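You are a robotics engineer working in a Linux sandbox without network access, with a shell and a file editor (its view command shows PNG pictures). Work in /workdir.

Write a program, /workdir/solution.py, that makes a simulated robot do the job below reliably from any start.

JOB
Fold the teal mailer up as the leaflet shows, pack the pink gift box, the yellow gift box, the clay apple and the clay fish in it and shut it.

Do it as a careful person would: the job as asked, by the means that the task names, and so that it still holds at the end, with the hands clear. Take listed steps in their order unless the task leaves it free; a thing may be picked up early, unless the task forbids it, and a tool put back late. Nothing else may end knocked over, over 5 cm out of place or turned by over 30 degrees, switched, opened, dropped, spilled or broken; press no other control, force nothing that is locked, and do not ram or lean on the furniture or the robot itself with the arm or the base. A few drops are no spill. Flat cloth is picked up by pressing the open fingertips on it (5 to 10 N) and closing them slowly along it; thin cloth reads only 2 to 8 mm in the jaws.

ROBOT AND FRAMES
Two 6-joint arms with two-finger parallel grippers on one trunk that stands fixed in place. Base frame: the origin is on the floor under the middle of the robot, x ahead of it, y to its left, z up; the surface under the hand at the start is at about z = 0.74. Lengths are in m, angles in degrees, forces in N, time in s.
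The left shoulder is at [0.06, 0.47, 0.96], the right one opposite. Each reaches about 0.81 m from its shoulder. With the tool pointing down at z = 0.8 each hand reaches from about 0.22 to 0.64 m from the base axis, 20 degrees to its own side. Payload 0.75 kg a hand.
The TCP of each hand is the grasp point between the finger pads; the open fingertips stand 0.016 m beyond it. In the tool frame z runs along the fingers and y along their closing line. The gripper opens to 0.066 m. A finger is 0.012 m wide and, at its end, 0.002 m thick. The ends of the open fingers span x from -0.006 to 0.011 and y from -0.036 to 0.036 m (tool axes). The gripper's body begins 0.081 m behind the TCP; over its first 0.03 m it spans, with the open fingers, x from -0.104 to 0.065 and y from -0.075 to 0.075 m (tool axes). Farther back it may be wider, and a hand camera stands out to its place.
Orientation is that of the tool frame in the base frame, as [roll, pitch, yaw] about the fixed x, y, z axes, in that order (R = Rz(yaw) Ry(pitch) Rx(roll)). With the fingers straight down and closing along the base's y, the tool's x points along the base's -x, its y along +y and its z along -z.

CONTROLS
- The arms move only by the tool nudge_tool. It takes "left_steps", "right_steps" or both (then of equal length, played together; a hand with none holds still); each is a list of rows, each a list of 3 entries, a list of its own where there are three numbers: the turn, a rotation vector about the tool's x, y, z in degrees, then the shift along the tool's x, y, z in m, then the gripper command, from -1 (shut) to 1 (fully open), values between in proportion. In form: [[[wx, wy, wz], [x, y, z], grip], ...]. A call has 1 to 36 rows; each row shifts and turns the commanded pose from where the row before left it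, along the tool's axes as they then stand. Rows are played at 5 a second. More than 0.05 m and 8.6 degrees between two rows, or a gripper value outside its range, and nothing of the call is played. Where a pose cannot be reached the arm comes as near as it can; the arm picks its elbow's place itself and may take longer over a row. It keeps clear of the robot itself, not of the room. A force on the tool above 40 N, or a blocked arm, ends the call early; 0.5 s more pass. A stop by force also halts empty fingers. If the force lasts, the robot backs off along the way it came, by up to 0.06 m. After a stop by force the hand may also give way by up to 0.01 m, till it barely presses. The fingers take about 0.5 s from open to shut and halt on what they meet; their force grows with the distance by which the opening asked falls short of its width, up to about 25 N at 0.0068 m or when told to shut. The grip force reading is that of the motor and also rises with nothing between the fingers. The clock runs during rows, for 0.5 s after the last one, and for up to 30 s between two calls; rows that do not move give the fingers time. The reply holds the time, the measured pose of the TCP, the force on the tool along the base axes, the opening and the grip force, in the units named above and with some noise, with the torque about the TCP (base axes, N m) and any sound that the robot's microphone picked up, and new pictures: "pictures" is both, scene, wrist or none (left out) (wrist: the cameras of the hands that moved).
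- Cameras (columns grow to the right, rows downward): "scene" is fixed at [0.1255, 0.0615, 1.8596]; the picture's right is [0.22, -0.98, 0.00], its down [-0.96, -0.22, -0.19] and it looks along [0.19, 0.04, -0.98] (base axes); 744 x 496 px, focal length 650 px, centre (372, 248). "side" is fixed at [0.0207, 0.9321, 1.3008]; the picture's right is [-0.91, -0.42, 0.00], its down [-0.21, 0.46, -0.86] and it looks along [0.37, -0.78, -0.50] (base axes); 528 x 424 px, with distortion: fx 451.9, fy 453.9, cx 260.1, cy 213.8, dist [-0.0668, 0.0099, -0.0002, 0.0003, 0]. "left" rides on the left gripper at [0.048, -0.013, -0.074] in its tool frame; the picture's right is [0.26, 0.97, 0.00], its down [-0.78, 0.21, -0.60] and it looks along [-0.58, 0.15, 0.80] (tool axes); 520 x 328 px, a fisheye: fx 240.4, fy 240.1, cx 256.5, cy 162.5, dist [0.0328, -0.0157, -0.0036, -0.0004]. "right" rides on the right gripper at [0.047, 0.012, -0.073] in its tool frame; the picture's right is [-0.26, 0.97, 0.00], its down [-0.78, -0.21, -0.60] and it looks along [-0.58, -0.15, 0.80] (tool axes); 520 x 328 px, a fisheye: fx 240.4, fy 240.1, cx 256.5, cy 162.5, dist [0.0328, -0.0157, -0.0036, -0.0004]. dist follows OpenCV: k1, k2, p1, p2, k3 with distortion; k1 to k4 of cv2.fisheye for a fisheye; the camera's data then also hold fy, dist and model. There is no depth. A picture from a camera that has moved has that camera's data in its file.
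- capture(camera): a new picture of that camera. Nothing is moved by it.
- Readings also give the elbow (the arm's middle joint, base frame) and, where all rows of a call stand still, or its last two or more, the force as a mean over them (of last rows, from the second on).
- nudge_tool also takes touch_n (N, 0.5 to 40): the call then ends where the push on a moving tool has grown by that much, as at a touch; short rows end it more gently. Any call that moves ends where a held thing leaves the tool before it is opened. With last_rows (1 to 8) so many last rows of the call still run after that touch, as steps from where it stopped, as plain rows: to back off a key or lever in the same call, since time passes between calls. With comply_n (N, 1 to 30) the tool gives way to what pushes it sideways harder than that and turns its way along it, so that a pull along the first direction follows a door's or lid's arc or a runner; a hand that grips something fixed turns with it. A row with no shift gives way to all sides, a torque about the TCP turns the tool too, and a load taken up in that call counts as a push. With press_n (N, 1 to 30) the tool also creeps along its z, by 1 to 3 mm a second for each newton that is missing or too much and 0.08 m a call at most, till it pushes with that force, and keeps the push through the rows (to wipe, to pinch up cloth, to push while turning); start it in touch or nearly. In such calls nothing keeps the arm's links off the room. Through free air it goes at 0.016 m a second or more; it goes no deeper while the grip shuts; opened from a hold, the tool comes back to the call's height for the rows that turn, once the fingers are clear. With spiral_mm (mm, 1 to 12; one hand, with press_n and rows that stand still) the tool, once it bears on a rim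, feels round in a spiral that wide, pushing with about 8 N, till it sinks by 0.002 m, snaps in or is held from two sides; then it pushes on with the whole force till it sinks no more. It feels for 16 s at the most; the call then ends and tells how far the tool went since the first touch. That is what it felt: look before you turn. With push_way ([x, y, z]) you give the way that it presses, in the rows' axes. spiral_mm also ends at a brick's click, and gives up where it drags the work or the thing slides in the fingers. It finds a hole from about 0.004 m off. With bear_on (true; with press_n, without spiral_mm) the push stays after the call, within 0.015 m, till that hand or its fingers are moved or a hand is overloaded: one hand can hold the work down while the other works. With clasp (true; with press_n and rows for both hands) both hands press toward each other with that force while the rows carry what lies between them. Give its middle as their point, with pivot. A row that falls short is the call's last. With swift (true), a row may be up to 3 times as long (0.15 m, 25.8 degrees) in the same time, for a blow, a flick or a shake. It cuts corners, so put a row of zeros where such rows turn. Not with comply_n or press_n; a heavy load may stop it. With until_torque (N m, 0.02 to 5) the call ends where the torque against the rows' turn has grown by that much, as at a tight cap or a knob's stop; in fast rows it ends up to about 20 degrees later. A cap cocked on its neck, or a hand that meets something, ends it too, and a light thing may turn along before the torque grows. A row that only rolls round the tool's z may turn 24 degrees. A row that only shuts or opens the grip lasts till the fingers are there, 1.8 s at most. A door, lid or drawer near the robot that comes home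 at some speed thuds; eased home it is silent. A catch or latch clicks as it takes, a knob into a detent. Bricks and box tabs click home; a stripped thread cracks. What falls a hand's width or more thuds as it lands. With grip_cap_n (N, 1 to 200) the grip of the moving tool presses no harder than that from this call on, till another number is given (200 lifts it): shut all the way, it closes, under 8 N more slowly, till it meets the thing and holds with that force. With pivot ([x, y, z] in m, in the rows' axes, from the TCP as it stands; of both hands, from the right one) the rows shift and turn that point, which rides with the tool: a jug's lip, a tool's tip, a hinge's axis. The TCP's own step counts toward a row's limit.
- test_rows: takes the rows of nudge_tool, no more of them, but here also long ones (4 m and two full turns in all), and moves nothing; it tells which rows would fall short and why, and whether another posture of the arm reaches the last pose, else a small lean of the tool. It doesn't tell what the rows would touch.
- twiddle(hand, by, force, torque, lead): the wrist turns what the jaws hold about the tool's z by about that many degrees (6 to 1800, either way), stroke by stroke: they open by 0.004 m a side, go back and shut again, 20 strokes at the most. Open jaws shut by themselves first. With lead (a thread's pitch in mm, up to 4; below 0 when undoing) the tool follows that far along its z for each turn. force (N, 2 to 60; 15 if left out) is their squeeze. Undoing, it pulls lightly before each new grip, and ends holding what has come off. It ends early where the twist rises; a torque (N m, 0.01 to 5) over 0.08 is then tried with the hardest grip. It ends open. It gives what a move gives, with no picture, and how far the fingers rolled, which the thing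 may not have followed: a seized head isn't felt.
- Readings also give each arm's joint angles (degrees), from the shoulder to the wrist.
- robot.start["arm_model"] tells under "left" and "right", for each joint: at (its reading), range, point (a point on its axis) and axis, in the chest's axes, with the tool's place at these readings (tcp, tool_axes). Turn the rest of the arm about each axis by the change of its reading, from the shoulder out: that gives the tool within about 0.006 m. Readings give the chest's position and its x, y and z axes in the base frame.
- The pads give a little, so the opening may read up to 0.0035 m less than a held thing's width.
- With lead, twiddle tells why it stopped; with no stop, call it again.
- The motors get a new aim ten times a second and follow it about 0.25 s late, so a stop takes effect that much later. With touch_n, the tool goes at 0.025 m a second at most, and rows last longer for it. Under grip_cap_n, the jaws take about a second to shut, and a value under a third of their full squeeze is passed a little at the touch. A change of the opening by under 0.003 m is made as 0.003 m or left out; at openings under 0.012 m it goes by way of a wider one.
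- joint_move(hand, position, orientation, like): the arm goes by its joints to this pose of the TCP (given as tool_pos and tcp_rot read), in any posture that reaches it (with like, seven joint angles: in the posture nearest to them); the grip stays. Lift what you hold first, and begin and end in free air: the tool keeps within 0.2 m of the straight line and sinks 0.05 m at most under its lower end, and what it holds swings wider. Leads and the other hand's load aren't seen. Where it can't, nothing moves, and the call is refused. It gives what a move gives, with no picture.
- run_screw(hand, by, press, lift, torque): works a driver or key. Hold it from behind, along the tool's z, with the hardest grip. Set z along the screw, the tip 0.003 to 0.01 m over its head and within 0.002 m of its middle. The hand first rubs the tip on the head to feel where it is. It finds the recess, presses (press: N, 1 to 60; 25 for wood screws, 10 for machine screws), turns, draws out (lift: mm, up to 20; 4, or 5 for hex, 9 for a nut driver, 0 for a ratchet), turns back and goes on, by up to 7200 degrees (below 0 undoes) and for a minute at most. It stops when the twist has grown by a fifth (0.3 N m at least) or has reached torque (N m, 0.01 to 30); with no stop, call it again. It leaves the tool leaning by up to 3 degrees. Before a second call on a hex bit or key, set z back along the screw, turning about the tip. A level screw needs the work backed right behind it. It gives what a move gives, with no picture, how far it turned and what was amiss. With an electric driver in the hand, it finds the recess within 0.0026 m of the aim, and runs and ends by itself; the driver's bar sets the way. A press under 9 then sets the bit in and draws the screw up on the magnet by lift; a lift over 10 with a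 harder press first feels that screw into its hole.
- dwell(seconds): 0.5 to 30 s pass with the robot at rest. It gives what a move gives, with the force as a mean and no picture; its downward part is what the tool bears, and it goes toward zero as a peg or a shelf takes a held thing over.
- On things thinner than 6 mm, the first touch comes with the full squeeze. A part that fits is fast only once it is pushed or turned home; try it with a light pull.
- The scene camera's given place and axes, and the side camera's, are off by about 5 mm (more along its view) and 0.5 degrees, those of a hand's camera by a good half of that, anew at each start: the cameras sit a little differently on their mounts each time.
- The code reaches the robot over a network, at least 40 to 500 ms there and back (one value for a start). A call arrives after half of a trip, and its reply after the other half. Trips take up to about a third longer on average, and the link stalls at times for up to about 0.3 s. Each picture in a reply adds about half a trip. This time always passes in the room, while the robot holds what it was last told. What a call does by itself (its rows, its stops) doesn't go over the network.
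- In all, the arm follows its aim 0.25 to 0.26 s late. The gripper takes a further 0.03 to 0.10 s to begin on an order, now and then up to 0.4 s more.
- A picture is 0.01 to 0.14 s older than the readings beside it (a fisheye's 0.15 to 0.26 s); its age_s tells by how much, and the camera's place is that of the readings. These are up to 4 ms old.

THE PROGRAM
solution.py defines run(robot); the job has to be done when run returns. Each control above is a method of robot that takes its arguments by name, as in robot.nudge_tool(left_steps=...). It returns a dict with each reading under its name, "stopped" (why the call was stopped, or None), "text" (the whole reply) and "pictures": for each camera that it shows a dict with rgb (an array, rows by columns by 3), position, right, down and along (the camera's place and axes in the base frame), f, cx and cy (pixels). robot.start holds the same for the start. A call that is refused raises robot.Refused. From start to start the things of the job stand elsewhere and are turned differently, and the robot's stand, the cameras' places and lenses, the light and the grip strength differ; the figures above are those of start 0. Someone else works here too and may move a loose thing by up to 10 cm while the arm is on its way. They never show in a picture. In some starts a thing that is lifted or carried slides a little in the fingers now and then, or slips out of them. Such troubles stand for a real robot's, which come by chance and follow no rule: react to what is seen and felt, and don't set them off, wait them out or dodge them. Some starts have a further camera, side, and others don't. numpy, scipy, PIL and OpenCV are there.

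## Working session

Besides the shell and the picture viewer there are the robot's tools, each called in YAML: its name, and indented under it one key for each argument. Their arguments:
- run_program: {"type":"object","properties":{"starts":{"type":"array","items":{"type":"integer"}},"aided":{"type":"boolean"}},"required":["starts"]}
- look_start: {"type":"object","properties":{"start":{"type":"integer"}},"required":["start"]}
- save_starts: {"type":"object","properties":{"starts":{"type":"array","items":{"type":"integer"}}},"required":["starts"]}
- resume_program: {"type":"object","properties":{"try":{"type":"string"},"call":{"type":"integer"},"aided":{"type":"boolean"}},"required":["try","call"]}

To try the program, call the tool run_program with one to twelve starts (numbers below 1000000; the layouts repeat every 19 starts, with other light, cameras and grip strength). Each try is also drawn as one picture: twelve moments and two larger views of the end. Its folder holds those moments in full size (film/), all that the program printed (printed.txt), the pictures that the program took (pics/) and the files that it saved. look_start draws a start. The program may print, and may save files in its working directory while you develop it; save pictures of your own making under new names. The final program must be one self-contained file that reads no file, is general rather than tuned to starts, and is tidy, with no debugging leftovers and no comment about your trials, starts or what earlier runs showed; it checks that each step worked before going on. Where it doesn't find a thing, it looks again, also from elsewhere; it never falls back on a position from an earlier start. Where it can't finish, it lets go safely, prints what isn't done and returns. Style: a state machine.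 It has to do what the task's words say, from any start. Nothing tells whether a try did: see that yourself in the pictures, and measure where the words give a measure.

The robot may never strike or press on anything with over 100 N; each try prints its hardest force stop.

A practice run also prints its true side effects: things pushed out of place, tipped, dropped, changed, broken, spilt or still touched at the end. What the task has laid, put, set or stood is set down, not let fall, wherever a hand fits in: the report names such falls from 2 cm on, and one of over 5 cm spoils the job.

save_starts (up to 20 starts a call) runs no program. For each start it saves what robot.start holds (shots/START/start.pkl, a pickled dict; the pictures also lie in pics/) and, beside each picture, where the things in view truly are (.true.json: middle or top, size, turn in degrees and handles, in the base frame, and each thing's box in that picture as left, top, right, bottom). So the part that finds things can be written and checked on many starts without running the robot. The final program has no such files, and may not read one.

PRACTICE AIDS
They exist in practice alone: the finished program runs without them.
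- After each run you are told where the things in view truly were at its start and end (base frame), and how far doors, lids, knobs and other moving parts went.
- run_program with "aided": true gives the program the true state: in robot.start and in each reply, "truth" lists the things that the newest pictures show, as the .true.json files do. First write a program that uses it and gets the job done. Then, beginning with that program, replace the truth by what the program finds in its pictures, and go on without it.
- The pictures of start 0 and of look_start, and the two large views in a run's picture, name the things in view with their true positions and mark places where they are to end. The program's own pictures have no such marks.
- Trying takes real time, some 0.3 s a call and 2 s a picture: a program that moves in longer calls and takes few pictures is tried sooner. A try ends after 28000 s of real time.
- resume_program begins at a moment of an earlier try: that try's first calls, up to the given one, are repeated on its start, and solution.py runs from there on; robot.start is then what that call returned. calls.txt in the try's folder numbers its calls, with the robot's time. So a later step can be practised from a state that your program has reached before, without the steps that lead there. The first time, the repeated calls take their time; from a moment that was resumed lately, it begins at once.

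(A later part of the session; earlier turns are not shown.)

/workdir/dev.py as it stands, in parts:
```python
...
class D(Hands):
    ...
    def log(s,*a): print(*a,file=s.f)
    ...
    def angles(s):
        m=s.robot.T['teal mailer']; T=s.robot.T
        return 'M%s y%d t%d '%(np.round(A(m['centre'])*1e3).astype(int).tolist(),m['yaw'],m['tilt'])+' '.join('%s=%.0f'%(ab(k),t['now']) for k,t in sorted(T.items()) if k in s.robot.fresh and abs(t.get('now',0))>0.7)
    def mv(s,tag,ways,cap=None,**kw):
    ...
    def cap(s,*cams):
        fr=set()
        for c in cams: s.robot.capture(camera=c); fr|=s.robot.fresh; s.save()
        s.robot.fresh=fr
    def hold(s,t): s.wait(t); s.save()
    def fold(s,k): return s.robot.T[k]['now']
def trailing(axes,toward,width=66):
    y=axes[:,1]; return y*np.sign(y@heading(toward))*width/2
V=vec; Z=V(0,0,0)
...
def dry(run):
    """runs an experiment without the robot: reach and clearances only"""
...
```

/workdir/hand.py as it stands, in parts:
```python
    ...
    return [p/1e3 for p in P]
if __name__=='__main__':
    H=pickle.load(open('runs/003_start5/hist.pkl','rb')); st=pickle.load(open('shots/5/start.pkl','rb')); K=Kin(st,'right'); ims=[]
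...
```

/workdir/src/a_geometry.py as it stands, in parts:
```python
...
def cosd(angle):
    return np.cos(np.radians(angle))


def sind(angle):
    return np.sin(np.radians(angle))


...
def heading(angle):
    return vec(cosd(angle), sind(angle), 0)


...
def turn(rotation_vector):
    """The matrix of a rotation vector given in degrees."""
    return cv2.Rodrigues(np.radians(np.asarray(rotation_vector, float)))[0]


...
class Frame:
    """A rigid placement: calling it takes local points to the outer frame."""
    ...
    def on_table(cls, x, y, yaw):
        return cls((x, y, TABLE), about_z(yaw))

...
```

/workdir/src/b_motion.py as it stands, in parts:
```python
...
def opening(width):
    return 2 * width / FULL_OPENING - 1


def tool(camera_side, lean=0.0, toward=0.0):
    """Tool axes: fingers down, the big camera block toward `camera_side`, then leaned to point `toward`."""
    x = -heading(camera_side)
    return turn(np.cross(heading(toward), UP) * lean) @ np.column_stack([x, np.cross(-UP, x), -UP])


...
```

resume_program:
  try: "026_start14"
  call: 8
  aided: true

```text
start 14: the program ran to its end; ended at 86 s after 58 calls; force stops 0; side effects: mailer is still touched; picture: runs/027_start14/film.png
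truly, at the start (base frame, m): teal mailer middle [0.339, 0.064, 0.741], turned -83.0 degrees; pink gift box middle [0.525, -0.199, 0.749], turned 72.0 degrees; teal mailer inside top [0.343, 0.064, 0.743], turned -83.0 degrees; yellow gift box middle [0.371, -0.387, 0.749], turned -4.0 degrees; clay apple middle [0.308, 0.327, 0.749], turned -77.0 degrees; clay fish middle [0.536, 0.374, 0.75], turned 1.0 degrees; teal mailer left back ear middle [0.413, 0.189, 0.741], turned to 0.0 degrees (shut 90.0, open 0.0); teal mailer left inner wall middle [0.318, 0.251, 0.741], turned to 0.0 degrees (shut 90.0, open 0.0); teal mailer left wall top middle [0.321, 0.219, 0.741], turned to 0.0 degrees (shut 90.0, open 0.0); teal mailer left outer wall middle [0.325, 0.186, 0.741], turned to -0.0 degrees (shut 90.0, open 0.0); teal mailer left lid wing middle [0.503, 0.187, 0.741], turned to 0.0 degrees (shut 90.0, open 0.0); teal mailer right front ear middle [0.266, -0.062, 0.741], turned to -0.0 degrees (shut 90.0, open 0.0); teal mailer right outer wall middle [0.353, -0.059, 0.741], turned to -0.0 degrees (shut 90.0, open 0.0); teal mailer right wall top middle [0.357, -0.091, 0.741], turned to 0.0 degrees (shut 90.0, open 0.0); teal mailer back wall middle [0.427, 0.074, 0.741], turned to -0.0 degrees (shut 90.0, open 0.0); teal mailer right inner wall middle [0.36, -0.123, 0.741], turned to 0.0 degrees (shut 90.0, open 0.0)
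truly, at the end (base frame, m): teal mailer middle [0.377, 0.004, 0.741], turned -88.0 degrees; pink gift box middle [0.525, -0.199, 0.749], turned 72.0 degrees; teal mailer inside top [0.381, 0.005, 0.743], turned -88.0 degrees; yellow gift box middle [0.371, -0.387, 0.749], turned -4.0 degrees; clay apple middle [0.308, 0.327, 0.749], turned -77.0 degrees; clay fish middle [0.536, 0.374, 0.75], turned 1.0 degrees; teal mailer front wall middle [0.289, 0.001, 0.741], turned to -0.0 degrees (shut 90.0, open 0.0); teal mailer back wall middle [0.466, 0.008, 0.742], turned to 0.0 degrees (shut 90.0, open 0.0); teal mailer right front ear middle [0.295, -0.115, 0.742], turned to 0.0 degrees (shut 90.0, open 0.0); teal mailer left outer wall middle [0.372, 0.127, 0.742], turned to 0.1 degrees (shut 90.0, open 0.0); teal mailer left back ear middle [0.459, 0.124, 0.742], turned to 0.1 degrees (shut 90.0, open 0.0); teal mailer right outer wall middle [0.382, -0.118, 0.742], turned to 0.0 degrees (shut 90.0, open 0.0); teal mailer right back ear middle [0.469, -0.108, 0.742], turned to 0.0 degrees (shut 90.0, open 0.0); teal mailer left front ear middle [0.285, 0.117, 0.742], turned to 0.0 degrees (shut 90.0, open 0.0); teal mailer lid middle [0.552, 0.012, 0.742], turned to -0.0 degrees (shut 90.0, open 0.0); teal mailer left wall top middle [0.37, 0.16, 0.742], turned to 0.1 degrees (shut 90.0, open 0.0)
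truly, parts that move: teal mailer left back ear turns from 90 (shut) to 0 (open) degrees: 0 at the start, 0 to 0.1 on the way, 0.1 at the end; teal mailer left inner wall turns from 90 (shut) to 0 (open) degrees: 0 at the start, 0 to 0 on the way, 0 at the end; teal mailer left wall top turns from 90 (shut) to 0 (open) degrees: 0 at the start, 0 to 0.1 on the way, 0.1 at the end; teal mailer left outer wall turns from 90 (shut) to 0 (open) degrees: -0 at the start, -0 to 0.1 on the way, 0.1 at the end; teal mailer left lid wing turns from 90 (shut) to 0 (open) degrees: 0 at the start, 0 to 0 on the way, 0 at the end; teal mailer right front ear turns from 90 (shut) to 0 (open) degrees: -0 at the start, -0 to -0 on the way, 0 at the end; teal mailer right outer wall turns from 90 (shut) to 0 (open) degrees: -0 at the start, -0 to 0.1 on the way, 0 at the end; teal mailer right wall top turns from 90 (shut) to 0 (open) degrees: 0 at the start, 0 to 0.1 on the way, 0.1 at the end
```

```bash
cd /workdir && ./lg "" 110; ./pv right 3 0.9 027 2 7
```

```text
/workdir/runs/027_start14
10 lean 5 F 11 R[26,-86,2] e[2,-2,-1] F[-1,-10,1] w66 L[-1,34,7] e[-4,1,1] F[-3,5,22] w27 | M[371,6,741] y-89 
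12 z2 R[26,-86,2] e[2,-2,-3] F[-6,-9,-1] w66 | M[371,6,741] y-89 t0   
        tip [  26.  -119.2   -1.2] edge z -0.0 -0.0
14 z4 R[26,-86,3] e[2,-2,-4] F[-8,-8,-3] w66 | M[372,6,741] y-89 t0   
        tip [  26.1 -119.2   -0.3] edge z 0.7 0.7
16 z6 R[27,-86,4] e[3,-2,-5] F[4,-13,-2] w66 | M[372,6,741] y-89 t0 F=2  
        tip [  26.6 -118.9    0.9] edge z 2.0 2.0
18 z8 R[26,-85,5] e[2,-1,-6] F[-4,-9,-4] w66 | M[373,6,741] y-89 t0 F=3  
        tip [  26.1 -118.1    2. ] edge z 3.0 2.9
20 z11 R[26,-85,9] e[2,-1,-5] F[2,-11,-3] w66 | M[373,6,741] y-89 t0 F=7  
        tip [  26.1 -117.5    6.3] edge z 7.3 7.2
22 z14 R[26,-84,11] e[2,-1,-6] F[-6,-7,-2] w66 | M[373,6,741] y-89 t0 F=8  
        tip [  26.2 -117.1    7.6] edge z 8.4 8.3
24 z18 R[26,-84,13] e[2,-2,-8] F[-6,-8,-5] w66 | M[373,6,741] y-89 t0 F=11  
        tip [  26.1 -116.4   10.4] edge z 11.3 11.1
26 off R[25,-78,26] e[1,1,-2] F[2,0,-1] w66 L[0,35,8] e[-3,2,2] F[-5,-5,21] w26  
28 lean 12 F 11 R[24,-86,6] e[0,-1,-1] F[1,-11,3] w66 L[-1,33,8] e[-3,2,2] F[-6,0,23] w26 | M[374,6,741] y-88 
30 z2 R[24,-86,6] e[0,-1,-3] F[-5,-8,-2] w66 | M[374,6,741] y-89 t0   
        tip [  24.4 -118.3   -1. ] edge z 0.0 0.0
32 z4 R[25,-86,7] e[1,-1,-4] F[-4,-9,-4] w66 | M[374,6,741] y-88 t0 F=1  
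        tip [  24.7 -118.1    0. ] edge z 1.1 1.1
34 z6 R[25,-86,8] e[1,-1,-4] F[-8,-7,-2] w66 | M[374,6,741] y-88 t0 F=2  
        tip [  24.6 -118.1    1.5] edge z 2.1 2.1
36 z8 R[25,-85,10] e[1,-1,-4] F[-7,-8,-2] w66 | M[375,6,741] y-88 t0 F=4  
        tip [  24.7 -117.8    3.6] edge z 4.4 4.3
38 z11 R[25,-85,14] e[1,-1,-4] F[-6,-8,-2] w66 | M[375,5,741] y-88 t0 F=8  
        tip [  25.2 -117.4    6.9] edge z 7.6 7.5
40 z14 R[27,-83,16] e[3,0,-5] F[0,-10,-4] w66 | M[376,5,741] y-88 t0 F=10  
        tip [  26.7 -115.6    8.9] edge z 9.7 9.5
42 z18 R[26,-83,19] e[2,0,-6] F[-1,-9,-3] w66 | M[376,5,741] y-88 t0 F=12  
        tip [  26.3 -115.    11.9] edge z 12.6 12.4
44 off R[24,-79,31] e[0,1,-1] F[-2,1,-1] w66 L[0,35,8] e[-3,4,2] F[-5,-5,21] w26  
46 lean 0 F 11 R[38,-52,2] e[14,32,2] F[-3,1,3] w66 L[-1,32,8] e[-3,4,2] F[-4,6,22] w26 | M[376,5,741] y-88 t0
48 z2 R[38,-50,3] e[14,35,1] F[-4,3,-3] w66 | M[376,5,741] y-88 t0   
        tip [ 37.5 -83.    3.5] edge z -0.0 -0.0
50 off R[23,-79,24] e[-1,0,-1] F[-4,3,-1] w66 L[-1,32,8] e[-3,4,2] F[-5,-5,21] w26  
52 lean 12 F 6 R[25,-87,6] e[1,-1,-1] F[3,-7,1] w66 L[-1,32,8] e[-3,4,2] F[-5,2,24] w26 | M[377,5,741] y-88 t0
54 z2 R[25,-87,6] e[1,-1,-3] F[3,-7,-2] w66 | M[377,5,741] y-88 t0   
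        tip [  24.7 -118.8   -0.7] edge z 0.2 0.2
56 z4 R[25,-86,8] e[1,-1,-3] F[1,-6,-3] w66 | M[377,5,741] y-88 t0 F=2  
        tip [  24.7 -118.7    0.8] edge z 1.6 1.6
58 z6 R[25,-86,9] e[1,-2,-4] F[2,-6,-2] w66 | M[377,5,741] y-88 t0 F=3  
        tip [  24.6 -118.7    2.1] edge z 2.9 2.8
60 z8 R[25,-86,10] e[1,-2,-5] F[1,-7,-4] w66 | M[377,5,741] y-88 t0 F=4  
        tip [  24.7 -118.7    3.2] edge z 4.0 3.9
62 z11 R[25,-86,13] e[1,-2,-5] F[-4,-5,-4] w66 | M[377,5,741] y-88 t0 F=7  
        tip [  24.6 -118.6    6. ] edge z 6.9 6.8
64 z14 R[33,-65,21] e[9,18,0] F[5,-2,-2] w66 | M[377,5,741] y-88 t0   
        tip [ 32.9 -97.6  14. ] edge z -0.0 -0.0
66 off R[24,-81,30] e[0,-1,-2] F[-2,1,-1] w66 L[0,32,8] e[-3,4,2] F[-3,1,22] w26  
```

View /workdir/view/right.png

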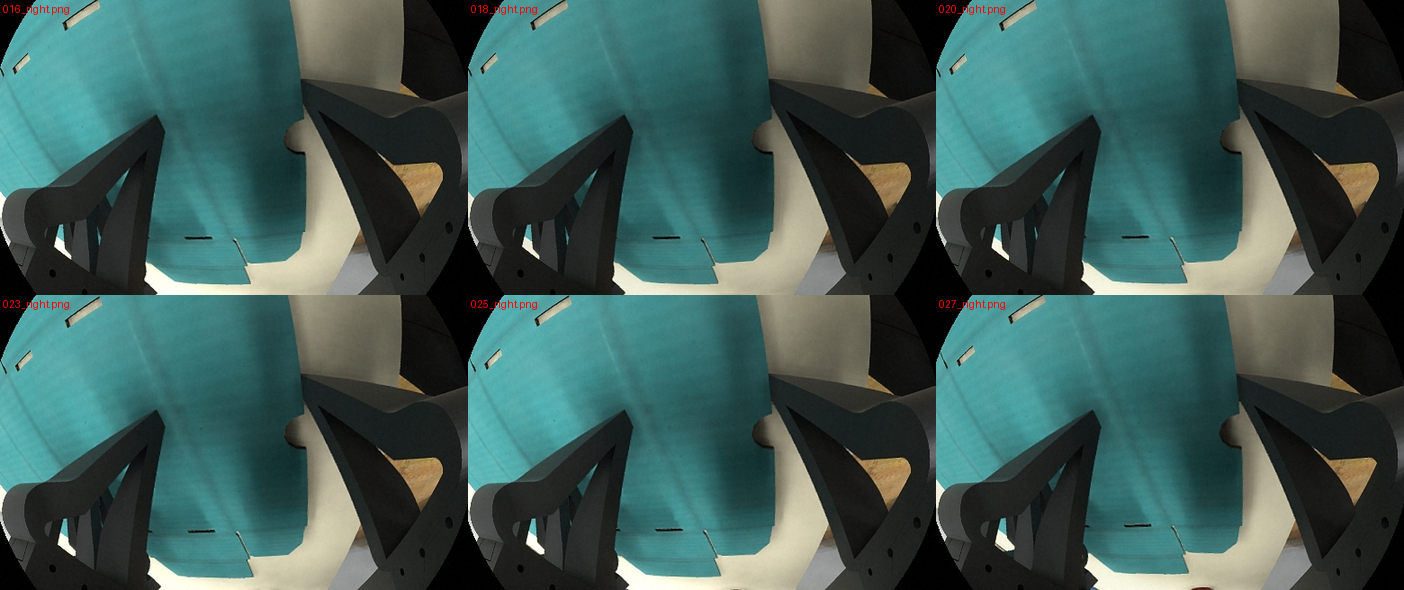

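```bash
cd /workdir && cat > solution.py <<'E'
import sys; sys.path.insert(0,'/workdir')
from dev import *
def run(robot):
    d=D(robot,14,('026',8)); d.re(); W=26; F=16
    R=tool(180,8,90); f=lambda v,z,w=66,R=R:V(24,v,z)+trailing(R,90,w)
    d.mv('in',{1:[Way(f(-127,0),R,push=V(0,0,-3)),Way(f(-117.5,0)),Way(push=V(0,F/2,-3)),Way(push=V(0,F,-3)),Way(),Way()],-1:[Way(push=V(0,0,-25)),Way(),Way(push=V(0,-4,-25)),Way(push=V(0,-9,-25))]},step=4,cap='right')
    def edge(a,F,T): return Way(f(-59-58.5*cosd(a),58.5*sind(a)),push=F*V(0,cosd(a),-sind(a))+T*V(0,sind(a),cosd(a)))
    d.mv('lift',{1:[edge(1,F,0),edge(12,F,4),edge(22,F,4)]},step=1.5,cap='right')
    d.mv('lift',{1:[edge(40,F-2,4)]},step=2,cap='right')
    d.mv('off',{1:[edge(25,F-6,0),Way(f(-125,22),push=Z)],-1:[Way(push=V(0,0,-20))]},step=4,cap='right'); d.re()
    if d.dry or d.fold('front')>6:
        R2=turn([10,0,0])@tool(180,35,180)
        d.mv('push',{1:[Way(f(-122,5)),Way(f(-112,6),push=V(0,1,0)),Way(f(-104,16),push=V(0,3,1)),Way(f(-95,28),push=V(0,4,1)),Way(f(-80,38,46,R2),R2,opening(46)),Way(f(-61,44,W,R2),grip=opening(W),push=V(0,4,0))]},step=5,cap='right'); d.chk({'front':90})
        arc=lambda a,r=44:Way(f(-59-r*cosd(a)-2*sind(a),1.5+r*sind(a)-2*cosd(a)+4,W,R2),push=5*V(0,sind(a),cosd(a)))
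        d.mv('over',{1:[arc(a) for a in(105,120)]},step=6,cap='right'); d.chk({'front':120})
        d.mv('over',{1:[arc(a) for a in(135,148)]},step=6,cap='right side'); d.chk({'front':143})
        d.hold(10); d.cap('right'); d.log(d.angles())
        d.mv('back',{1:[arc(a)._replace(push=Z) for a in(135,120,105,90,75,60)]+[Way(f(-90,100,W,R2))]},step=12,cap='right'); d.chk({'front':83})
if __name__=='__main__': dry(run)
E
```

```text
(no output)
```

resume_program:
  try: "026_start14"
  call: 8
  aided: true

```text
start 14: the program ran to its end; ended at 62 s after 19 calls; force stops 0; side effects: mailer is still touched; picture: runs/028_start14/film.png
truly, at the start (base frame, m): teal mailer middle [0.339, 0.064, 0.741], turned -83.0 degrees; pink gift box middle [0.525, -0.199, 0.749], turned 72.0 degrees; teal mailer inside top [0.343, 0.064, 0.743], turned -83.0 degrees; yellow gift box middle [0.371, -0.387, 0.749], turned -4.0 degrees; clay apple middle [0.308, 0.327, 0.749], turned -77.0 degrees; clay fish middle [0.536, 0.374, 0.75], turned 1.0 degrees; teal mailer left back ear middle [0.413, 0.189, 0.741], turned to 0.0 degrees (shut 90.0, open 0.0); teal mailer left inner wall middle [0.318, 0.251, 0.741], turned to 0.0 degrees (shut 90.0, open 0.0); teal mailer left wall top middle [0.321, 0.219, 0.741], turned to 0.0 degrees (shut 90.0, open 0.0); teal mailer left outer wall middle [0.325, 0.186, 0.741], turned to -0.0 degrees (shut 90.0, open 0.0); teal mailer left lid wing middle [0.503, 0.187, 0.741], turned to 0.0 degrees (shut 90.0, open 0.0); teal mailer right front ear middle [0.266, -0.062, 0.741], turned to -0.0 degrees (shut 90.0, open 0.0); teal mailer right outer wall middle [0.353, -0.059, 0.741], turned to -0.0 degrees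 (shut 90.0, open 0.0); teal mailer right wall top middle [0.357, -0.091, 0.741], turned to 0.0 degrees (shut 90.0, open 0.0); teal mailer back wall middle [0.427, 0.074, 0.741], turned to -0.0 degrees (shut 90.0, open 0.0); teal mailer right inner wall middle [0.36, -0.123, 0.741], turned to 0.0 degrees (shut 90.0, open 0.0)
truly, at the end (base frame, m): teal mailer middle [0.377, 0.006, 0.741], turned -88.0 degrees; pink gift box middle [0.525, -0.199, 0.749], turned 72.0 degrees; teal mailer inside top [0.381, 0.006, 0.743], turned -88.0 degrees; yellow gift box middle [0.371, -0.387, 0.749], turned -4.0 degrees; clay apple middle [0.308, 0.327, 0.749], turned -77.0 degrees; clay fish middle [0.536, 0.374, 0.75], turned 1.0 degrees; teal mailer back wall middle [0.466, 0.008, 0.742], turned to 0.0 degrees (shut 90.0, open 0.0); teal mailer front wall middle [0.314, 0.004, 0.77], turned to 82.6 degrees (shut 90.0, open 0.0); teal mailer left outer wall middle [0.374, 0.129, 0.742], turned to 0.0 degrees (shut 90.0, open 0.0); teal mailer left back ear middle [0.461, 0.124, 0.742], turned to 0.1 degrees (shut 90.0, open 0.0); teal mailer right front ear middle [0.318, -0.112, 0.769], turned to -0.7 degrees (shut 90.0, open 0.0); teal mailer right outer wall middle [0.381, -0.117, 0.742], turned to 0.0 degrees (shut 90.0, open 0.0); teal mailer right back ear middle [0.468, -0.108, 0.742], turned to 0.0 degrees (shut 90.0, open 0.0); teal mailer left front ear middle [0.311, 0.12, 0.769], turned to -0.7 degrees (shut 90.0, open 0.0); teal mailer lid middle [0.553, 0.011, 0.742], turned to -0.0 degrees (shut 90.0, open 0.0); teal mailer left wall top middle [0.373, 0.162, 0.742], turned to 0.1 degrees (shut 90.0, open 0.0)
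truly, parts that move: teal mailer left back ear turns from 90 (shut) to 0 (open) degrees: 0 at the start, 0 to 0.1 on the way, 0.1 at the end; teal mailer left inner wall turns from 90 (shut) to 0 (open) degrees: 0 at the start, 0 to 0 on the way, 0 at the end; teal mailer left wall top turns from 90 (shut) to 0 (open) degrees: 0 at the start, 0 to 0.1 on the way, 0.1 at the end; teal mailer left outer wall turns from 90 (shut) to 0 (open) degrees: -0 at the start, -0 to 0.1 on the way, 0 at the end; teal mailer left lid wing turns from 90 (shut) to 0 (open) degrees: 0 at the start, 0 to 0 on the way, 0 at the end; teal mailer right front ear turns from 90 (shut) to 0 (open) degrees: -0 at the start, -8.9 to -0 on the way, -0.7 at the end; teal mailer right outer wall turns from 90 (shut) to 0 (open) degrees: -0 at the start, -0 to 0.1 on the way, 0 at the end; teal mailer right wall top turns from 90 (shut) to 0 (open) degrees: 0 at the start, 0 to 0.1 on the way, 0.1 at the end
```

```bash
cd /workdir && ./lg | grep -v '^   '
```

```text
/workdir/runs/028_start14
9 in R[25,-86,3] e[1,-1,-1] F[5,-18,2] w66 L[-1,34,7] e[-4,1,1] F[-6,4,30] w27 | M[371,6,741] y-89 t0   
11 lift R[26,-84,20] e[2,-3,-6] F[-2,-15,-3] w66 | M[372,6,741] y-89 t0 F=17  
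13 lift R[26,-75,37] e[2,-4,-5] F[-6,-13,4] w66 | M[372,6,741] y-89 t0 F=36  
15 off R[22,-93,26] e[-2,0,-1] F[-7,3,-2] w66 L[0,35,8] e[-3,2,2] F[-5,-3,24] w27 | M[374,6,741] y-89 t0 F=15  
17 push R[22,-52,47] e[-2,-4,0] F[0,-6,-1] w27 | M[377,6,741] y-88 t0 F=83  
19 over R[23,-31,45] e[-1,-5,-2] F[1,-7,0] w27 | M[377,6,741] y-88 t0 F=112  
21 over R[22,-15,34] e[-2,-5,2] F[3,-6,7] w27 | M[377,6,741] y-88 t0 F=139 lfe=-9 rfe=-9  
M[377, 6, 741] y-88 t0 F=139 lfe=-9 rfe=-9
26 back R[24,-77,103] e[0,0,1] F[-2,1,0] w26 | M[377,6,741] y-88 t0 F=83  
```

```bash
cd /workdir
cat > solution.py <<'E'
import sys; sys.path.insert(0,'/workdir')
from dev import *
def run(robot):
    d=D(robot,14,('028',27)); d.re(); d.v['fo']={'front':83}
    R={s:tool(90,25,90+90*s) for s in SIDES}
    d.mv('up',{-1:[Way(V(0,35,90),push=Z)],1:[Way(V(100,-40,130))]})
    d.mv('over',{s:[Way(V(s*125,10,100),R[s],SHUT)] for s in SIDES},by_joints=True)
    d.mv('dn',{s:[Way(V(s*125,10,15)),Way(V(s*125,10,3),push=V(0,0,-4))] for s in SIDES},step=15); d.chk()
    d.F=Frame.on_table(325,0,-90)
    d.mv('drag',{s:[Way(V(s*125,10,3),R[s],push=V(0,-3,-4))] for s in SIDES},step=10)
    d.mv('up',{s:[Way(V(s*125,10,90),push=Z)] for s in SIDES},cap='scene'); d.re()
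    n=heading(71); F=9; c=V(105,217.8,0)
    R=turn(np.cross(-n,UP)*8)@tool(161,35,161); H=V(0,59,1.5)
    def at(a,p): return H+turn([a,0,0])@(p-H)
    f=lambda p,R=R:p+trailing(R,251)+V(0,0,3.4)
    d.mv('a',{-1:[Way(V(35,5,90),tool(0,35,0),opening(44))],1:[Way(f(c+n*9+UP*70),R,OPEN)]},by_joints=True)
    d.mv('dn',{-1:[Way(V(35,5,20)),Way(V(35,5,6),push=V(0,0,-22))],1:[Way(f(c+n*9+UP*15)),Way(f(c+n*9),push=V(0,0,-2))]},step=20); d.chk()
    d.mv('in',{1:[Way(f(c)),Way(push=-n*F-UP*2),Way(),Way()],-1:[Way(),Way(),Way(push=n*4-22*UP)]},step=4,cap='right')
    edge=lambda a,F,T:Way(f(at(a,c)),push=turn([a,0,0])@(-n*F+UP*T))
    d.mv('lift',{1:[edge(0.5,F,0),edge(12,F,2),edge(20,F,2)]},step=3,cap='right'); d.chk({'back':20})
    d.mv('lift',{1:[edge(35,F,2)]},step=4,cap='right')
    d.mv('off',{1:[edge(20,5,0),Way(f(at(14,c+n*10)),push=Z)],-1:[Way(push=V(0,0,-20))]},step=6,cap='right'); d.chk({'back':12})
if __name__=='__main__': dry(run)
E
python3 solution.py | cut -c1-190
```

```text
up
over
dn
      R: fin+1/ro:1 fin-1/ro:1 fin-1/table:2 fin+1/table:3  L: fin+1/lo:-0 fin-1/lo:1 fin+1/table:2 fin-1/table:3  q [38, 37, 102, 40, 32, 3] [38, 34, 107, 43, 29, 3]
drag
up
a
dn
      R: fin-1/table:-0  L: fin+1/B:1 fin-1/B:1 fin-1/table:3 fin+1/table:3  q [29, 50, 76, 47, 40, -73] [55, 44, 90, 51, 25, -79]
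in
lift
      R: fin-1/rw:-2  L: fin+1/B:1 fin-1/B:1 fin-1/table:3 fin+1/table:3  q [31, 42, 81, 44, 42, -68] [55, 44, 90, 51, 25, -79]
lift
off
      R:   L: fin+1/B:1 fin-1/B:1 fin-1/table:3 fin+1/table:3  q [29, 45, 78, 44, 42, -68] [55, 44, 90, 51, 25, -79]
```

```bash
cd /workdir && sed -i 's/tool(161,35,161)/tool(161,20,161)/; s/V(0,0,3.4)/V(0,0,2)/' solution.py && python3 solution.py | cut -c1-190 | grep R:
```

```text
      R: fin+1/ro:1 fin-1/ro:1 fin-1/table:2 fin+1/table:3  L: fin+1/lo:-0 fin-1/lo:1 fin+1/table:2 fin-1/table:3  q [38, 37, 102, 40, 32, 3] [38, 34, 107, 43, 29, 3]
      R: fin-1/table:-0 fin+1/rw:5  L: fin+1/B:1 fin-1/B:1 fin-1/table:3 fin+1/table:3  q [33, 55, 61, 23, 55, -49] [55, 44, 90, 51, 25, -79]
      R: fin-1/rw:-1  L: fin+1/B:1 fin-1/B:1 fin-1/table:3 fin+1/table:3  q [34, 47, 66, 22, 57, -46] [55, 44, 90, 51, 25, -79]
      R:   L: fin+1/B:1 fin-1/B:1 fin-1/table:3 fin+1/table:3  q [33, 51, 62, 22, 58, -47] [55, 44, 90, 51, 25, -79]
```

resume_program:
  try: "028_start14"
  call: 27
  aided: true

```text
start 14: the program ran to its end; ended at 100 s after 16 calls; force stops 0; side effects: mailer is still touched; picture: runs/029_start14/film.png
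truly, at the start (base frame, m): teal mailer middle [0.339, 0.064, 0.741], turned -83.0 degrees; pink gift box middle [0.525, -0.199, 0.749], turned 72.0 degrees; teal mailer inside top [0.343, 0.064, 0.743], turned -83.0 degrees; yellow gift box middle [0.371, -0.387, 0.749], turned -4.0 degrees; clay apple middle [0.308, 0.327, 0.749], turned -77.0 degrees; clay fish middle [0.536, 0.374, 0.75], turned 1.0 degrees; teal mailer left back ear middle [0.413, 0.189, 0.741], turned to 0.0 degrees (shut 90.0, open 0.0); teal mailer left inner wall middle [0.318, 0.251, 0.741], turned to 0.0 degrees (shut 90.0, open 0.0); teal mailer left wall top middle [0.321, 0.219, 0.741], turned to 0.0 degrees (shut 90.0, open 0.0); teal mailer left outer wall middle [0.325, 0.186, 0.741], turned to -0.0 degrees (shut 90.0, open 0.0); teal mailer left lid wing middle [0.503, 0.187, 0.741], turned to 0.0 degrees (shut 90.0, open 0.0); teal mailer right front ear middle [0.266, -0.062, 0.741], turned to -0.0 degrees (shut 90.0, open 0.0); teal mailer right outer wall middle [0.353, -0.059, 0.741], turned to -0.0 degrees (shut 90.0, open 0.0); teal mailer right wall top middle [0.357, -0.091, 0.741], turned to 0.0 degrees (shut 90.0, open 0.0); teal mailer back wall middle [0.427, 0.074, 0.741], turned to -0.0 degrees (shut 90.0, open 0.0); teal mailer right inner wall middle [0.36, -0.123, 0.741], turned to 0.0 degrees (shut 90.0, open 0.0)
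truly, at the end (base frame, m): teal mailer middle [0.337, 0.003, 0.741], turned -88.0 degrees; pink gift box middle [0.525, -0.199, 0.749], turned 72.0 degrees; teal mailer inside top [0.341, 0.003, 0.743], turned -88.0 degrees; yellow gift box middle [0.371, -0.387, 0.749], turned -4.0 degrees; clay apple middle [0.308, 0.327, 0.749], turned -77.0 degrees; clay fish middle [0.536, 0.374, 0.75], turned 1.0 degrees; teal mailer right lid wing middle [0.514, -0.096, 0.756], turned to 1.2 degrees (shut 90.0, open 0.0); teal mailer front wall middle [0.274, 0.001, 0.77], turned to 82.4 degrees (shut 90.0, open 0.0); teal mailer back wall middle [0.425, 0.005, 0.741], turned to -0.0 degrees (shut 90.0, open 0.0); teal mailer right outer wall middle [0.34, -0.12, 0.742], turned to 0.0 degrees (shut 90.0, open 0.0); teal mailer lid middle [0.51, 0.008, 0.756], turned to 14.4 degrees (shut 90.0, open 0.0); teal mailer tuck flap middle [0.591, 0.01, 0.776], turned to 0.0 degrees (shut 90.0, open 0.0); teal mailer right front ear middle [0.277, -0.115, 0.769], turned to -0.7 degrees (shut 90.0, open 0.0); teal mailer right back ear middle [0.427, -0.111, 0.742], turned to 0.0 degrees (shut 90.0, open 0.0); teal mailer right wall top middle [0.341, -0.153, 0.742], turned to 0.1 degrees (shut 90.0, open 0.0); teal mailer left outer wall middle [0.333, 0.126, 0.742], turned to 0.0 degrees (shut 90.0, open 0.0)
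truly, parts that move: teal mailer left back ear turns from 90 (shut) to 0 (open) degrees: 0 at the start, 0 to 0.1 on the way, 0.1 at the end; teal mailer left inner wall turns from 90 (shut) to 0 (open) degrees: 0 at the start, 0 to 0 on the way, 0 at the end; teal mailer left wall top turns from 90 (shut) to 0 (open) degrees: 0 at the start, 0 to 0.1 on the way, 0.1 at the end; teal mailer left outer wall turns from 90 (shut) to 0 (open) degrees: -0 at the start, -0 to 0.1 on the way, 0 at the end; teal mailer left lid wing turns from 90 (shut) to 0 (open) degrees: 0 at the start, 0 to 0 on the way, 0 at the end; teal mailer right front ear turns from 90 (shut) to 0 (open) degrees: -0 at the start, -8.9 to -0 on the way, -0.7 at the end; teal mailer right outer wall turns from 90 (shut) to 0 (open) degrees: -0 at the start, -0 to 0.1 on the way, 0 at the end; teal mailer right wall top turns from 90 (shut) to 0 (open) degrees: 0 at the start, 0 to 0.1 on the way, 0.1 at the end
```

```bash
cd /workdir && ./lg | grep -v '^   '
```

```text
/workdir/runs/029_start14
28 up L[-3,34,86] e[-3,-1,-4] F[0,0,-2] w27 R[101,-41,133] e[1,-1,3] F[1,0,-1] w26  
29 over R[125,9,99] e[0,-1,-1] F[1,-2,-1] w0 L[-124,11,102] e[1,1,2] F[3,4,0] w0  
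30 dn R[124,9,3] e[-1,-1,0] F[2,-4,4] w0 L[-124,11,4] e[1,1,1] F[-2,-4,6] w0  
31 drag R[123,8,3] e[-2,-2,0] F[0,2,2] w0 L[-124,11,4] e[1,1,1] F[2,2,3] w0  
32 up R[126,10,91] e[1,0,1] F[3,-4,-2] w0 L[-125,10,91] e[0,0,1] F[-2,-2,-1] w0 | M[336,5,742] y-88 t0   
34 a L[32,5,87] e[-3,0,-3] F[-4,-3,-2] w44 R[97,195,75] e[-1,0,-2] F[3,-5,-1] w66  
35 dn L[33,7,7] e[-2,2,1] F[-8,-4,29] w44 R[96,194,7] e[-1,-1,0] F[3,-3,2] w66  
36 in R[93,187,6] e[-2,0,0] F[2,9,2] w66 L[33,7,7] e[-2,2,1] F[-9,-9,28] w44 | M[337,3,741] y-88 t0 F=82  
38 lift R[93,178,58] e[-1,0,-3] F[-2,17,0] w66 | M[337,3,741] y-88 t0 K=11 F=82 L=12 rw=6  
40 lift R[93,153,93] e[-2,-6,-5] F[6,3,1] w66 | M[337,3,741] y-88 t0 K=10 F=82 L=37 rw=8  
42 off R[97,192,45] e[0,1,-2] F[0,1,-1] w66 L[33,7,7] e[-2,2,1] F[-6,-1,24] w44 | M[337,3,741] y-88 t0 F=82 L=14 rw=1  
```

```bash
cd /workdir && cat > solution.py <<'E'
import sys; sys.path.insert(0,'/workdir')
from dev import *
def run(robot):
    d=D(robot,14,('029',43)); d.re(); d.v['fo']={'front':83,'lid':14}
    H=V(0,59,1.5); at=lambda a,p:H+turn([a,0,0])@(p-H)
    R0=tool(90,50,180); y0=trailing(R0,180)@R0
    def rod(a,u,r,under,push=0):
        R=R0@turn([0,0,-min(a,95)]); n=turn([a,0,0])@UP
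        return Way(at(a,V(u,59+r,0))-n*under+R@y0,R,OPEN,n*push)
    RH=tool(270)
    d.mv('up',{-1:[Way(V(33,5,90),push=Z)],1:[Way(V(140,200,110))]})
    d.mv('a',{-1:[Way(V(10,-20,90),RH,OPEN)],1:[rod(0,150,120,-50)]},by_joints=True)
    d.mv('dn',{-1:[Way(V(10,-20,20)),Way(V(10,-20,3),push=V(0,0,-22))],1:[rod(0,150,120,-15),rod(0,145,120,-2)]},step=20); d.chk()
    d.mv('in',{1:[rod(0,118,120,-2)]},step=5,cap='right'); d.chk()
    for A_ in((8,16,25),(35,45),(60,75),(90,100)):
        d.mv('arc%d'%A_[-1],{1:[rod(a,118,120,12*max(0,1-a/90),2.5) for a in A_]},step=6,cap='right'); d.chk({'back':A_[-1]-10,'lid':20})
    d.mv('back',{1:[rod(a,118,120,12*max(0,1-a/90)) for a in(85,70,55)]+[rod(50,160,120,8)]},step=12,cap='right side'); d.chk({'back':45,'lid':14})
if __name__=='__main__': dry(run)
E
python3 solution.py | cut -c1-190; python3 -c "
import sys; sys.path.insert(0,'/workdir')
from dev import *
R0=tool(90,50,180); print(R0.round(2)); print((R0@turn([0,0,-90])).round(2)); print(tool(180,50,180).round(2))"
```

```text
up
a
dn
      R: fin-1/table:0  L: fin+1/B:0 fin-1/B:0 fin-1/table:3 fin+1/table:3  q [22, 52, 77, 65, 52, -23] [62, 52, 65, 0, 63, -116]
in
      R: fin-1/rw:-1 fin-1/table:0  L: fin+1/B:0 fin-1/B:0 fin-1/table:3 fin+1/table:3  q [25, 54, 74, 65, 51, -20] [62, 52, 65, 0, 63, -116]
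arc25
      R: fin-1/rw:-1  L: fin+1/B:0 fin-1/B:0 fin-1/table:3 fin+1/table:3  q [26, 46, 81, 65, 51, -44] [62, 52, 65, 0, 63, -116]
arc45
      R: fin-1/rw:-1  L: fin+1/B:0 fin-1/B:0 fin-1/table:3 fin+1/table:3  q [27, 37, 91, 66, 49, -65] [62, 52, 65, 0, 63, -116]
arc75
      R: fin-1/rw:0  L: fin+1/B:0 fin-1/B:0 fin-1/table:3 fin+1/table:3  q [30, 25, 108, 71, 46, -100] [62, 52, 65, 0, 63, -116]
arc100
      R: fin-1/rw:0  L: wrist/T:-5 fish/L:-3 fin+1/B:0 fin-1/B:0 fin-1/table:3 fin+1/table:3  q [33, 19, 120, 79, 42, -128] [62, 52, 65, 0, 63, -116]
back
      R:   L: fin+1/B:0 fin-1/B:0 fin-1/table:3 fin+1/table:3  q [22, 33, 98, 66, 52, -75] [62, 52, 65, 0, 63, -116]
[[-0.   -0.64 -0.77]
 [-1.    0.    0.  ]
 [-0.    0.77 -0.64]]
[[ 0.64 -0.   -0.77]
 [-0.   -1.    0.  ]
 [-0.77  0.   -0.64]]
[[ 0.64 -0.   -0.77]
 [-0.   -1.    0.  ]
 [-0.77  0.   -0.64]]
```

```bash
cd /workdir && sed -i 's/(90,100))/(85,92))/; s/for a in(85,70,55)/for a in(80,70,55)/' solution.py
```

```text
(no output)
```

resume_program:
  try: "029_start14"
  call: 43
  aided: true

```text
start 14: the program ran to its end; ended at 131 s after 16 calls; force stops 0; side effects: mailer is still touched; picture: runs/030_start14/film.png
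truly, at the start (base frame, m): teal mailer middle [0.339, 0.064, 0.741], turned -83.0 degrees; pink gift box middle [0.525, -0.199, 0.749], turned 72.0 degrees; teal mailer inside top [0.343, 0.064, 0.743], turned -83.0 degrees; yellow gift box middle [0.371, -0.387, 0.749], turned -4.0 degrees; clay apple middle [0.308, 0.327, 0.749], turned -77.0 degrees; clay fish middle [0.536, 0.374, 0.75], turned 1.0 degrees; teal mailer left back ear middle [0.413, 0.189, 0.741], turned to 0.0 degrees (shut 90.0, open 0.0); teal mailer left inner wall middle [0.318, 0.251, 0.741], turned to 0.0 degrees (shut 90.0, open 0.0); teal mailer left wall top middle [0.321, 0.219, 0.741], turned to 0.0 degrees (shut 90.0, open 0.0); teal mailer left outer wall middle [0.325, 0.186, 0.741], turned to -0.0 degrees (shut 90.0, open 0.0); teal mailer left lid wing middle [0.503, 0.187, 0.741], turned to 0.0 degrees (shut 90.0, open 0.0); teal mailer right front ear middle [0.266, -0.062, 0.741], turned to -0.0 degrees (shut 90.0, open 0.0); teal mailer right outer wall middle [0.353, -0.059, 0.741], turned to -0.0 degrees (shut 90.0, open 0.0); teal mailer right wall top middle [0.357, -0.091, 0.741], turned to 0.0 degrees (shut 90.0, open 0.0); teal mailer back wall middle [0.427, 0.074, 0.741], turned to -0.0 degrees (shut 90.0, open 0.0); teal mailer right inner wall middle [0.36, -0.123, 0.741], turned to 0.0 degrees (shut 90.0, open 0.0)
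truly, at the end (base frame, m): teal mailer middle [0.335, 0.005, 0.741], turned -89.0 degrees; pink gift box middle [0.527, -0.182, 0.749], turned 73.0 degrees; teal mailer inside top [0.339, 0.005, 0.743], turned -89.0 degrees; yellow gift box middle [0.371, -0.387, 0.749], turned -4.0 degrees; clay apple middle [0.308, 0.327, 0.749], turned -77.0 degrees; clay fish middle [0.536, 0.374, 0.75], turned 1.0 degrees; teal mailer front wall middle [0.272, 0.004, 0.77], turned to 82.3 degrees (shut 90.0, open 0.0); teal mailer right lid wing middle [0.489, -0.095, 0.813], turned to 1.3 degrees (shut 90.0, open 0.0); teal mailer back wall middle [0.42, 0.007, 0.756], turned to 29.6 degrees (shut 90.0, open 0.0); teal mailer right front ear middle [0.275, -0.112, 0.769], turned to -0.7 degrees (shut 90.0, open 0.0); teal mailer right back ear middle [0.421, -0.109, 0.755], turned to 0.0 degrees (shut 90.0, open 0.0); teal mailer right outer wall middle [0.338, -0.118, 0.742], turned to 0.0 degrees (shut 90.0, open 0.0); teal mailer left front ear middle [0.269, 0.12, 0.769], turned to -0.7 degrees (shut 90.0, open 0.0); teal mailer left outer wall middle [0.332, 0.128, 0.742], turned to 0.1 degrees (shut 90.0, open 0.0); teal mailer right wall top middle [0.339, -0.151, 0.742], turned to 0.1 degrees (shut 90.0, open 0.0); teal mailer left back ear middle [0.416, 0.123, 0.755], turned to 0.1 degrees (shut 90.0, open 0.0)
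truly, parts that move: teal mailer left back ear turns from 90 (shut) to 0 (open) degrees: 0 at the start, 0 to 0.1 on the way, 0.1 at the end; teal mailer left inner wall turns from 90 (shut) to 0 (open) degrees: 0 at the start, 0 to 0 on the way, 0 at the end; teal mailer left wall top turns from 90 (shut) to 0 (open) degrees: 0 at the start, 0 to 0.1 on the way, 0.1 at the end; teal mailer left outer wall turns from 90 (shut) to 0 (open) degrees: -0 at the start, -0 to 0.1 on the way, 0.1 at the end; teal mailer left lid wing turns from 90 (shut) to 0 (open) degrees: 0 at the start, 0 to 0 on the way, 0 at the end; teal mailer right front ear turns from 90 (shut) to 0 (open) degrees: -0 at the start, -0.7 to -0 on the way, -0.7 at the end; teal mailer right outer wall turns from 90 (shut) to 0 (open) degrees: -0 at the start, -0 to -0 on the way, 0 at the end; teal mailer right wall top turns from 90 (shut) to 0 (open) degrees: 0 at the start, 0 to 0.1 on the way, 0.1 at the end
```

```bash
cd /workdir && ./lg | grep -v '^   '
```

```text
/workdir/runs/030_start14
44 up L[31,5,87] e[-2,0,-3] F[-2,-2,-2] w44 R[141,200,103] e[1,0,-7] F[-2,6,-2] w66  
45 a L[9,-18,88] e[-1,2,-2] F[-6,-3,0] w66 R[126,179,72] e[-3,0,-3] F[-1,1,-1] w66  
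46 dn L[6,-19,4] e[-4,1,1] F[-10,-6,27] w64 R[122,181,33] e[-2,2,6] F[2,-4,5] w65  
47 in R[102,186,31] e[5,7,4] F[3,-3,5] w65 | M[335,6,741] y-89 t0 F=82 L=14 rw=1  
49 arc25 R[98,158,63] e[-1,0,-3] F[-1,4,-4] w66 | M[335,5,741] y-89 t0 K=8 F=82 L=22 rw=9  
51 arc45 R[103,127,95] e[0,1,-4] F[-1,4,-4] w66 | M[335,5,741] y-89 t0 K=20 F=82 L=29 rw=15  
53 arc75 R[112,62,123] e[0,0,0] F[0,1,-1] w66 | M[335,5,741] y-89 t0 K=52 F=82 L=31 rw=12  
55 arc92 R[118,25,122] e[-1,1,2] F[-1,4,-2] w66 | M[335,5,741] y-89 t0 K=70 F=82 L=31 rw=10  
57 back R[147,119,103] e[1,1,-1] F[0,2,-1] w66 | M[335,5,741] y-89 t0 K=30 F=82 rw=1  
```

```bash
cd /workdir
cat > solution.py <<'E'
import sys; sys.path.insert(0,'/workdir')
from dev import *
def run(robot):
    d=D(robot,14,('030',59)); d.re(); d.v['fo']={'front':83,'lid':14,'back':30}
    H=V(0,59,1.5); at=lambda a,p:H+turn([a,0,0])@(p-H)
    R0=tool(90,50,180); y0=trailing(R0,180)@R0
    def rod(a,u,r,under,push=0):
        R=R0@turn([0,0,-min(a,100)]); n=turn([a,0,0])@UP
        return Way(at(a,V(u,59+r,0))-n*under+R@y0,R,OPEN,n*push)
    RH=tool(0,50,0)
    d.mv('up',{-1:[Way(V(10,-20,100),push=Z)]})
    d.mv('a',{-1:[Way(V(-138,-12,100),RH,OPEN)],1:[rod(30,160,130,12)]},by_joints=True)
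    d.mv('dn',{-1:[Way(V(-138,-12,20)),Way(V(-138,-12,7),push=V(0,0,-26))],1:[rod(30,118,130,12)]},step=20); d.chk()
    for A_,u in(((45,60,75),118),((90,105),105),((120,135),95),((145,),95),((153,),95)):
        d.mv('arc%d'%A_[-1],{1:[rod(a,u,130,12*max(0,1-a/90),2.5) for a in A_]},step=6,cap='right side'); d.chk({'back':A_[-1]-16,'lid':30})
    d.hold(15)
    d.mv('back',{1:[rod(a,u,130,0) for a,u in((135,95),(120,100),(100,110),(85,118))]+[rod(80,170,130,8)]},step=12,cap='right side'); d.chk({'back':80,'lid':14})
if __name__=='__main__': dry(run)
E
python3 solution.py | cut -c1-190
```

```text
up
a
dn
      R:   L: fin+1/lo:0 fin-1/lo:0 fin-1/table:2 fin+1/table:2 fin-1/lt:3 fin+1/lt:3  q [26, 44, 83, 65, 50, -48] [32, 34, 129, 109, 42, -159]
arc75
      R: fin-1/rw:1  L: fin+1/lo:0 fin-1/lo:0 fin-1/table:2 fin+1/table:2 fin-1/lt:3 fin+1/lt:3  q [30, 23, 108, 71, 45, -98] [32, 34, 129, 109, 42, -159]
arc105
      R: fin-1/rw:1  L: fin+1/lo:0 fin-1/lo:0 fin-1/table:2 fin+1/table:2 fin-1/lt:3 fin+1/lt:3  q [36, 17, 122, 82, 39, -132] [32, 34, 129, 109, 42, -159]
arc135
      R: fin-1/rw:0  L: fin+1/lo:0 fin-1/lo:0 fin-1/table:2 fin+1/table:2 fin-1/lt:3 fin+1/lt:3  q [45, 17, 132, 102, 35, -149] [32, 34, 129, 109, 42, -159]
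arc145
      R: fin-1/rw:0  L: fin+1/lo:0 fin-1/lo:0 fin+1/lbe:2 fin-1/table:2 fin+1/table:2 fin-1/lt:3 fin+1/lt:3  q [47, 20, 134, 111, 35, -157] [32, 34, 129, 109, 42, -159]
arc153
      R: fin-1/rw:-0  L: fin+1/lbe:-0 fin+1/lo:0 fin-1/lo:0 fin-1/table:2 fin+1/table:2 fin-1/lt:3 fin+1/lt:3  q [48, 22, 135, 117, 36, -163] [32, 34, 129, 109, 42, -159]
back
      R:   L: fin+1/lo:0 fin-1/lo:0 fin-1/table:2 fin+1/table:2 fin-1/lt:3 fin+1/lt:3  q [23, 19, 115, 70, 49, -109] [32, 34, 129, 109, 42, -159]
```

resume_program:
  try: "030_start14"
  call: 59
  aided: true

```text
start 14: the program ran to its end; ended at 184 s after 22 calls; force stops 0; side effects: mailer left side is still touched; picture: runs/031_start14/film.png
truly, at the start (base frame, m): teal mailer middle [0.339, 0.064, 0.741], turned -83.0 degrees; pink gift box middle [0.525, -0.199, 0.749], turned 72.0 degrees; teal mailer inside top [0.343, 0.064, 0.743], turned -83.0 degrees; yellow gift box middle [0.371, -0.387, 0.749], turned -4.0 degrees; clay apple middle [0.308, 0.327, 0.749], turned -77.0 degrees; clay fish middle [0.536, 0.374, 0.75], turned 1.0 degrees; teal mailer left back ear middle [0.413, 0.189, 0.741], turned to 0.0 degrees (shut 90.0, open 0.0); teal mailer left inner wall middle [0.318, 0.251, 0.741], turned to 0.0 degrees (shut 90.0, open 0.0); teal mailer left wall top middle [0.321, 0.219, 0.741], turned to 0.0 degrees (shut 90.0, open 0.0); teal mailer left outer wall middle [0.325, 0.186, 0.741], turned to -0.0 degrees (shut 90.0, open 0.0); teal mailer left lid wing middle [0.503, 0.187, 0.741], turned to 0.0 degrees (shut 90.0, open 0.0); teal mailer right front ear middle [0.266, -0.062, 0.741], turned to -0.0 degrees (shut 90.0, open 0.0); teal mailer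 right outer wall middle [0.353, -0.059, 0.741], turned to -0.0 degrees (shut 90.0, open 0.0); teal mailer right wall top middle [0.357, -0.091, 0.741], turned to 0.0 degrees (shut 90.0, open 0.0); teal mailer back wall middle [0.427, 0.074, 0.741], turned to -0.0 degrees (shut 90.0, open 0.0); teal mailer right inner wall middle [0.36, -0.123, 0.741], turned to 0.0 degrees (shut 90.0, open 0.0)
truly, at the end (base frame, m): teal mailer middle [0.333, 0.008, 0.741], turned -89.0 degrees; pink gift box middle [0.527, -0.182, 0.749], turned 73.0 degrees; teal mailer inside top [0.337, 0.009, 0.743], turned -89.0 degrees; yellow gift box middle [0.371, -0.387, 0.749], turned -4.0 degrees; clay apple middle [0.308, 0.327, 0.749], turned -77.0 degrees; clay fish middle [0.536, 0.374, 0.75], turned 1.0 degrees; teal mailer left wall top middle [0.33, 0.164, 0.741], turned to 0.6 degrees (shut 90.0, open 0.0); teal mailer left outer wall middle [0.331, 0.131, 0.741], turned to -0.0 degrees (shut 90.0, open 0.0); teal mailer left inner wall middle [0.33, 0.197, 0.742], turned to -0.0 degrees (shut 90.0, open 0.0); teal mailer left front ear middle [0.268, 0.123, 0.769], turned to -0.7 degrees (shut 90.0, open 0.0); teal mailer left back ear middle [0.395, 0.126, 0.769], turned to -1.4 degrees (shut 90.0, open 0.0); teal mailer right lid wing middle [0.394, -0.094, 0.858], turned to 1.5 degrees (shut 90.0, open 0.0); teal mailer left lid wing middle [0.39, 0.113, 0.858], turned to 0.0 degrees (shut 90.0, open 0.0); teal mailer right back ear middle [0.4, -0.106, 0.769], turned to -1.2 degrees (shut 90.0, open 0.0); teal mailer front wall middle [0.27, 0.007, 0.77], turned to 81.8 degrees (shut 90.0, open 0.0); teal mailer right inner wall middle [0.337, -0.18, 0.742], turned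 to -0.0 degrees (shut 90.0, open 0.0)
truly, parts that move: teal mailer left back ear turns from 90 (shut) to 0 (open) degrees: 0 at the start, -11.3 to 0.1 on the way, -1.4 at the end; teal mailer left inner wall turns from 90 (shut) to 0 (open) degrees: 0 at the start, 0 to 0 on the way, -0 at the end; teal mailer left wall top turns from 90 (shut) to 0 (open) degrees: 0 at the start, 0 to 0.6 on the way, 0.6 at the end; teal mailer left outer wall turns from 90 (shut) to 0 (open) degrees: -0 at the start, -0 to 1.8 on the way, -0 at the end; teal mailer left lid wing turns from 90 (shut) to 0 (open) degrees: 0 at the start, 0 to 0 on the way, 0 at the end; teal mailer right front ear turns from 90 (shut) to 0 (open) degrees: -0 at the start, -0.7 to -0 on the way, -0.7 at the end; teal mailer right outer wall turns from 90 (shut) to 0 (open) degrees: -0 at the start, -0 to -0 on the way, -0 at the end; teal mailer right wall top turns from 90 (shut) to 0 (open) degrees: 0 at the start, 0 to 0.1 on the way, 0.1 at the end
```

```bash
cd /workdir && ./lg | grep -v '^   '; ./pv side 3 0.8 031 1 6
```

```text
/workdir/runs/031_start14
60 up L[9,-17,97] e[-1,3,-3] F[7,5,-1] w66  
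61 a L[-138,-9,103] e[0,3,3] F[1,0,-1] w66 R[141,160,76] e[-1,-2,-1] F[0,0,0] w66  
62 dn L[-137,-8,8] e[1,4,1] F[-1,-1,24] w66 R[99,162,75] e[0,1,-2] F[-2,4,-2] w66  
63 arc75 R[110,62,134] e[-3,-2,1] F[0,1,-1] w66 | M[334,9,743] y-89 t1 lo=1 L=22 rw=7  
66 arc105 R[109,-4,126] e[0,2,3] F[0,6,0] w66 | M[334,9,745] y-89 t2 lo=2 rw=9  
69 arc135 R[98,-65,91] e[0,0,1] F[-1,2,-1] w66 | M[334,9,742] y-89 t0 lbe=-1 rw=4  
72 arc145 R[99,-81,73] e[0,-2,0] F[0,2,-2] w66 | M[334,9,741] y-89 t0 lbe=-9 rw=4  
75 arc153 R[99,-88,59] e[0,0,1] F[2,0,1] w66 | M[334,9,741] y-89 t0 lbe=-11 rw=6  
79 back R[166,56,133] e[0,-2,1] F[2,-4,0] w66 | M[333,8,741] y-89 t0 F=82 lbe=-1 rbe=-1 rw=2  
```

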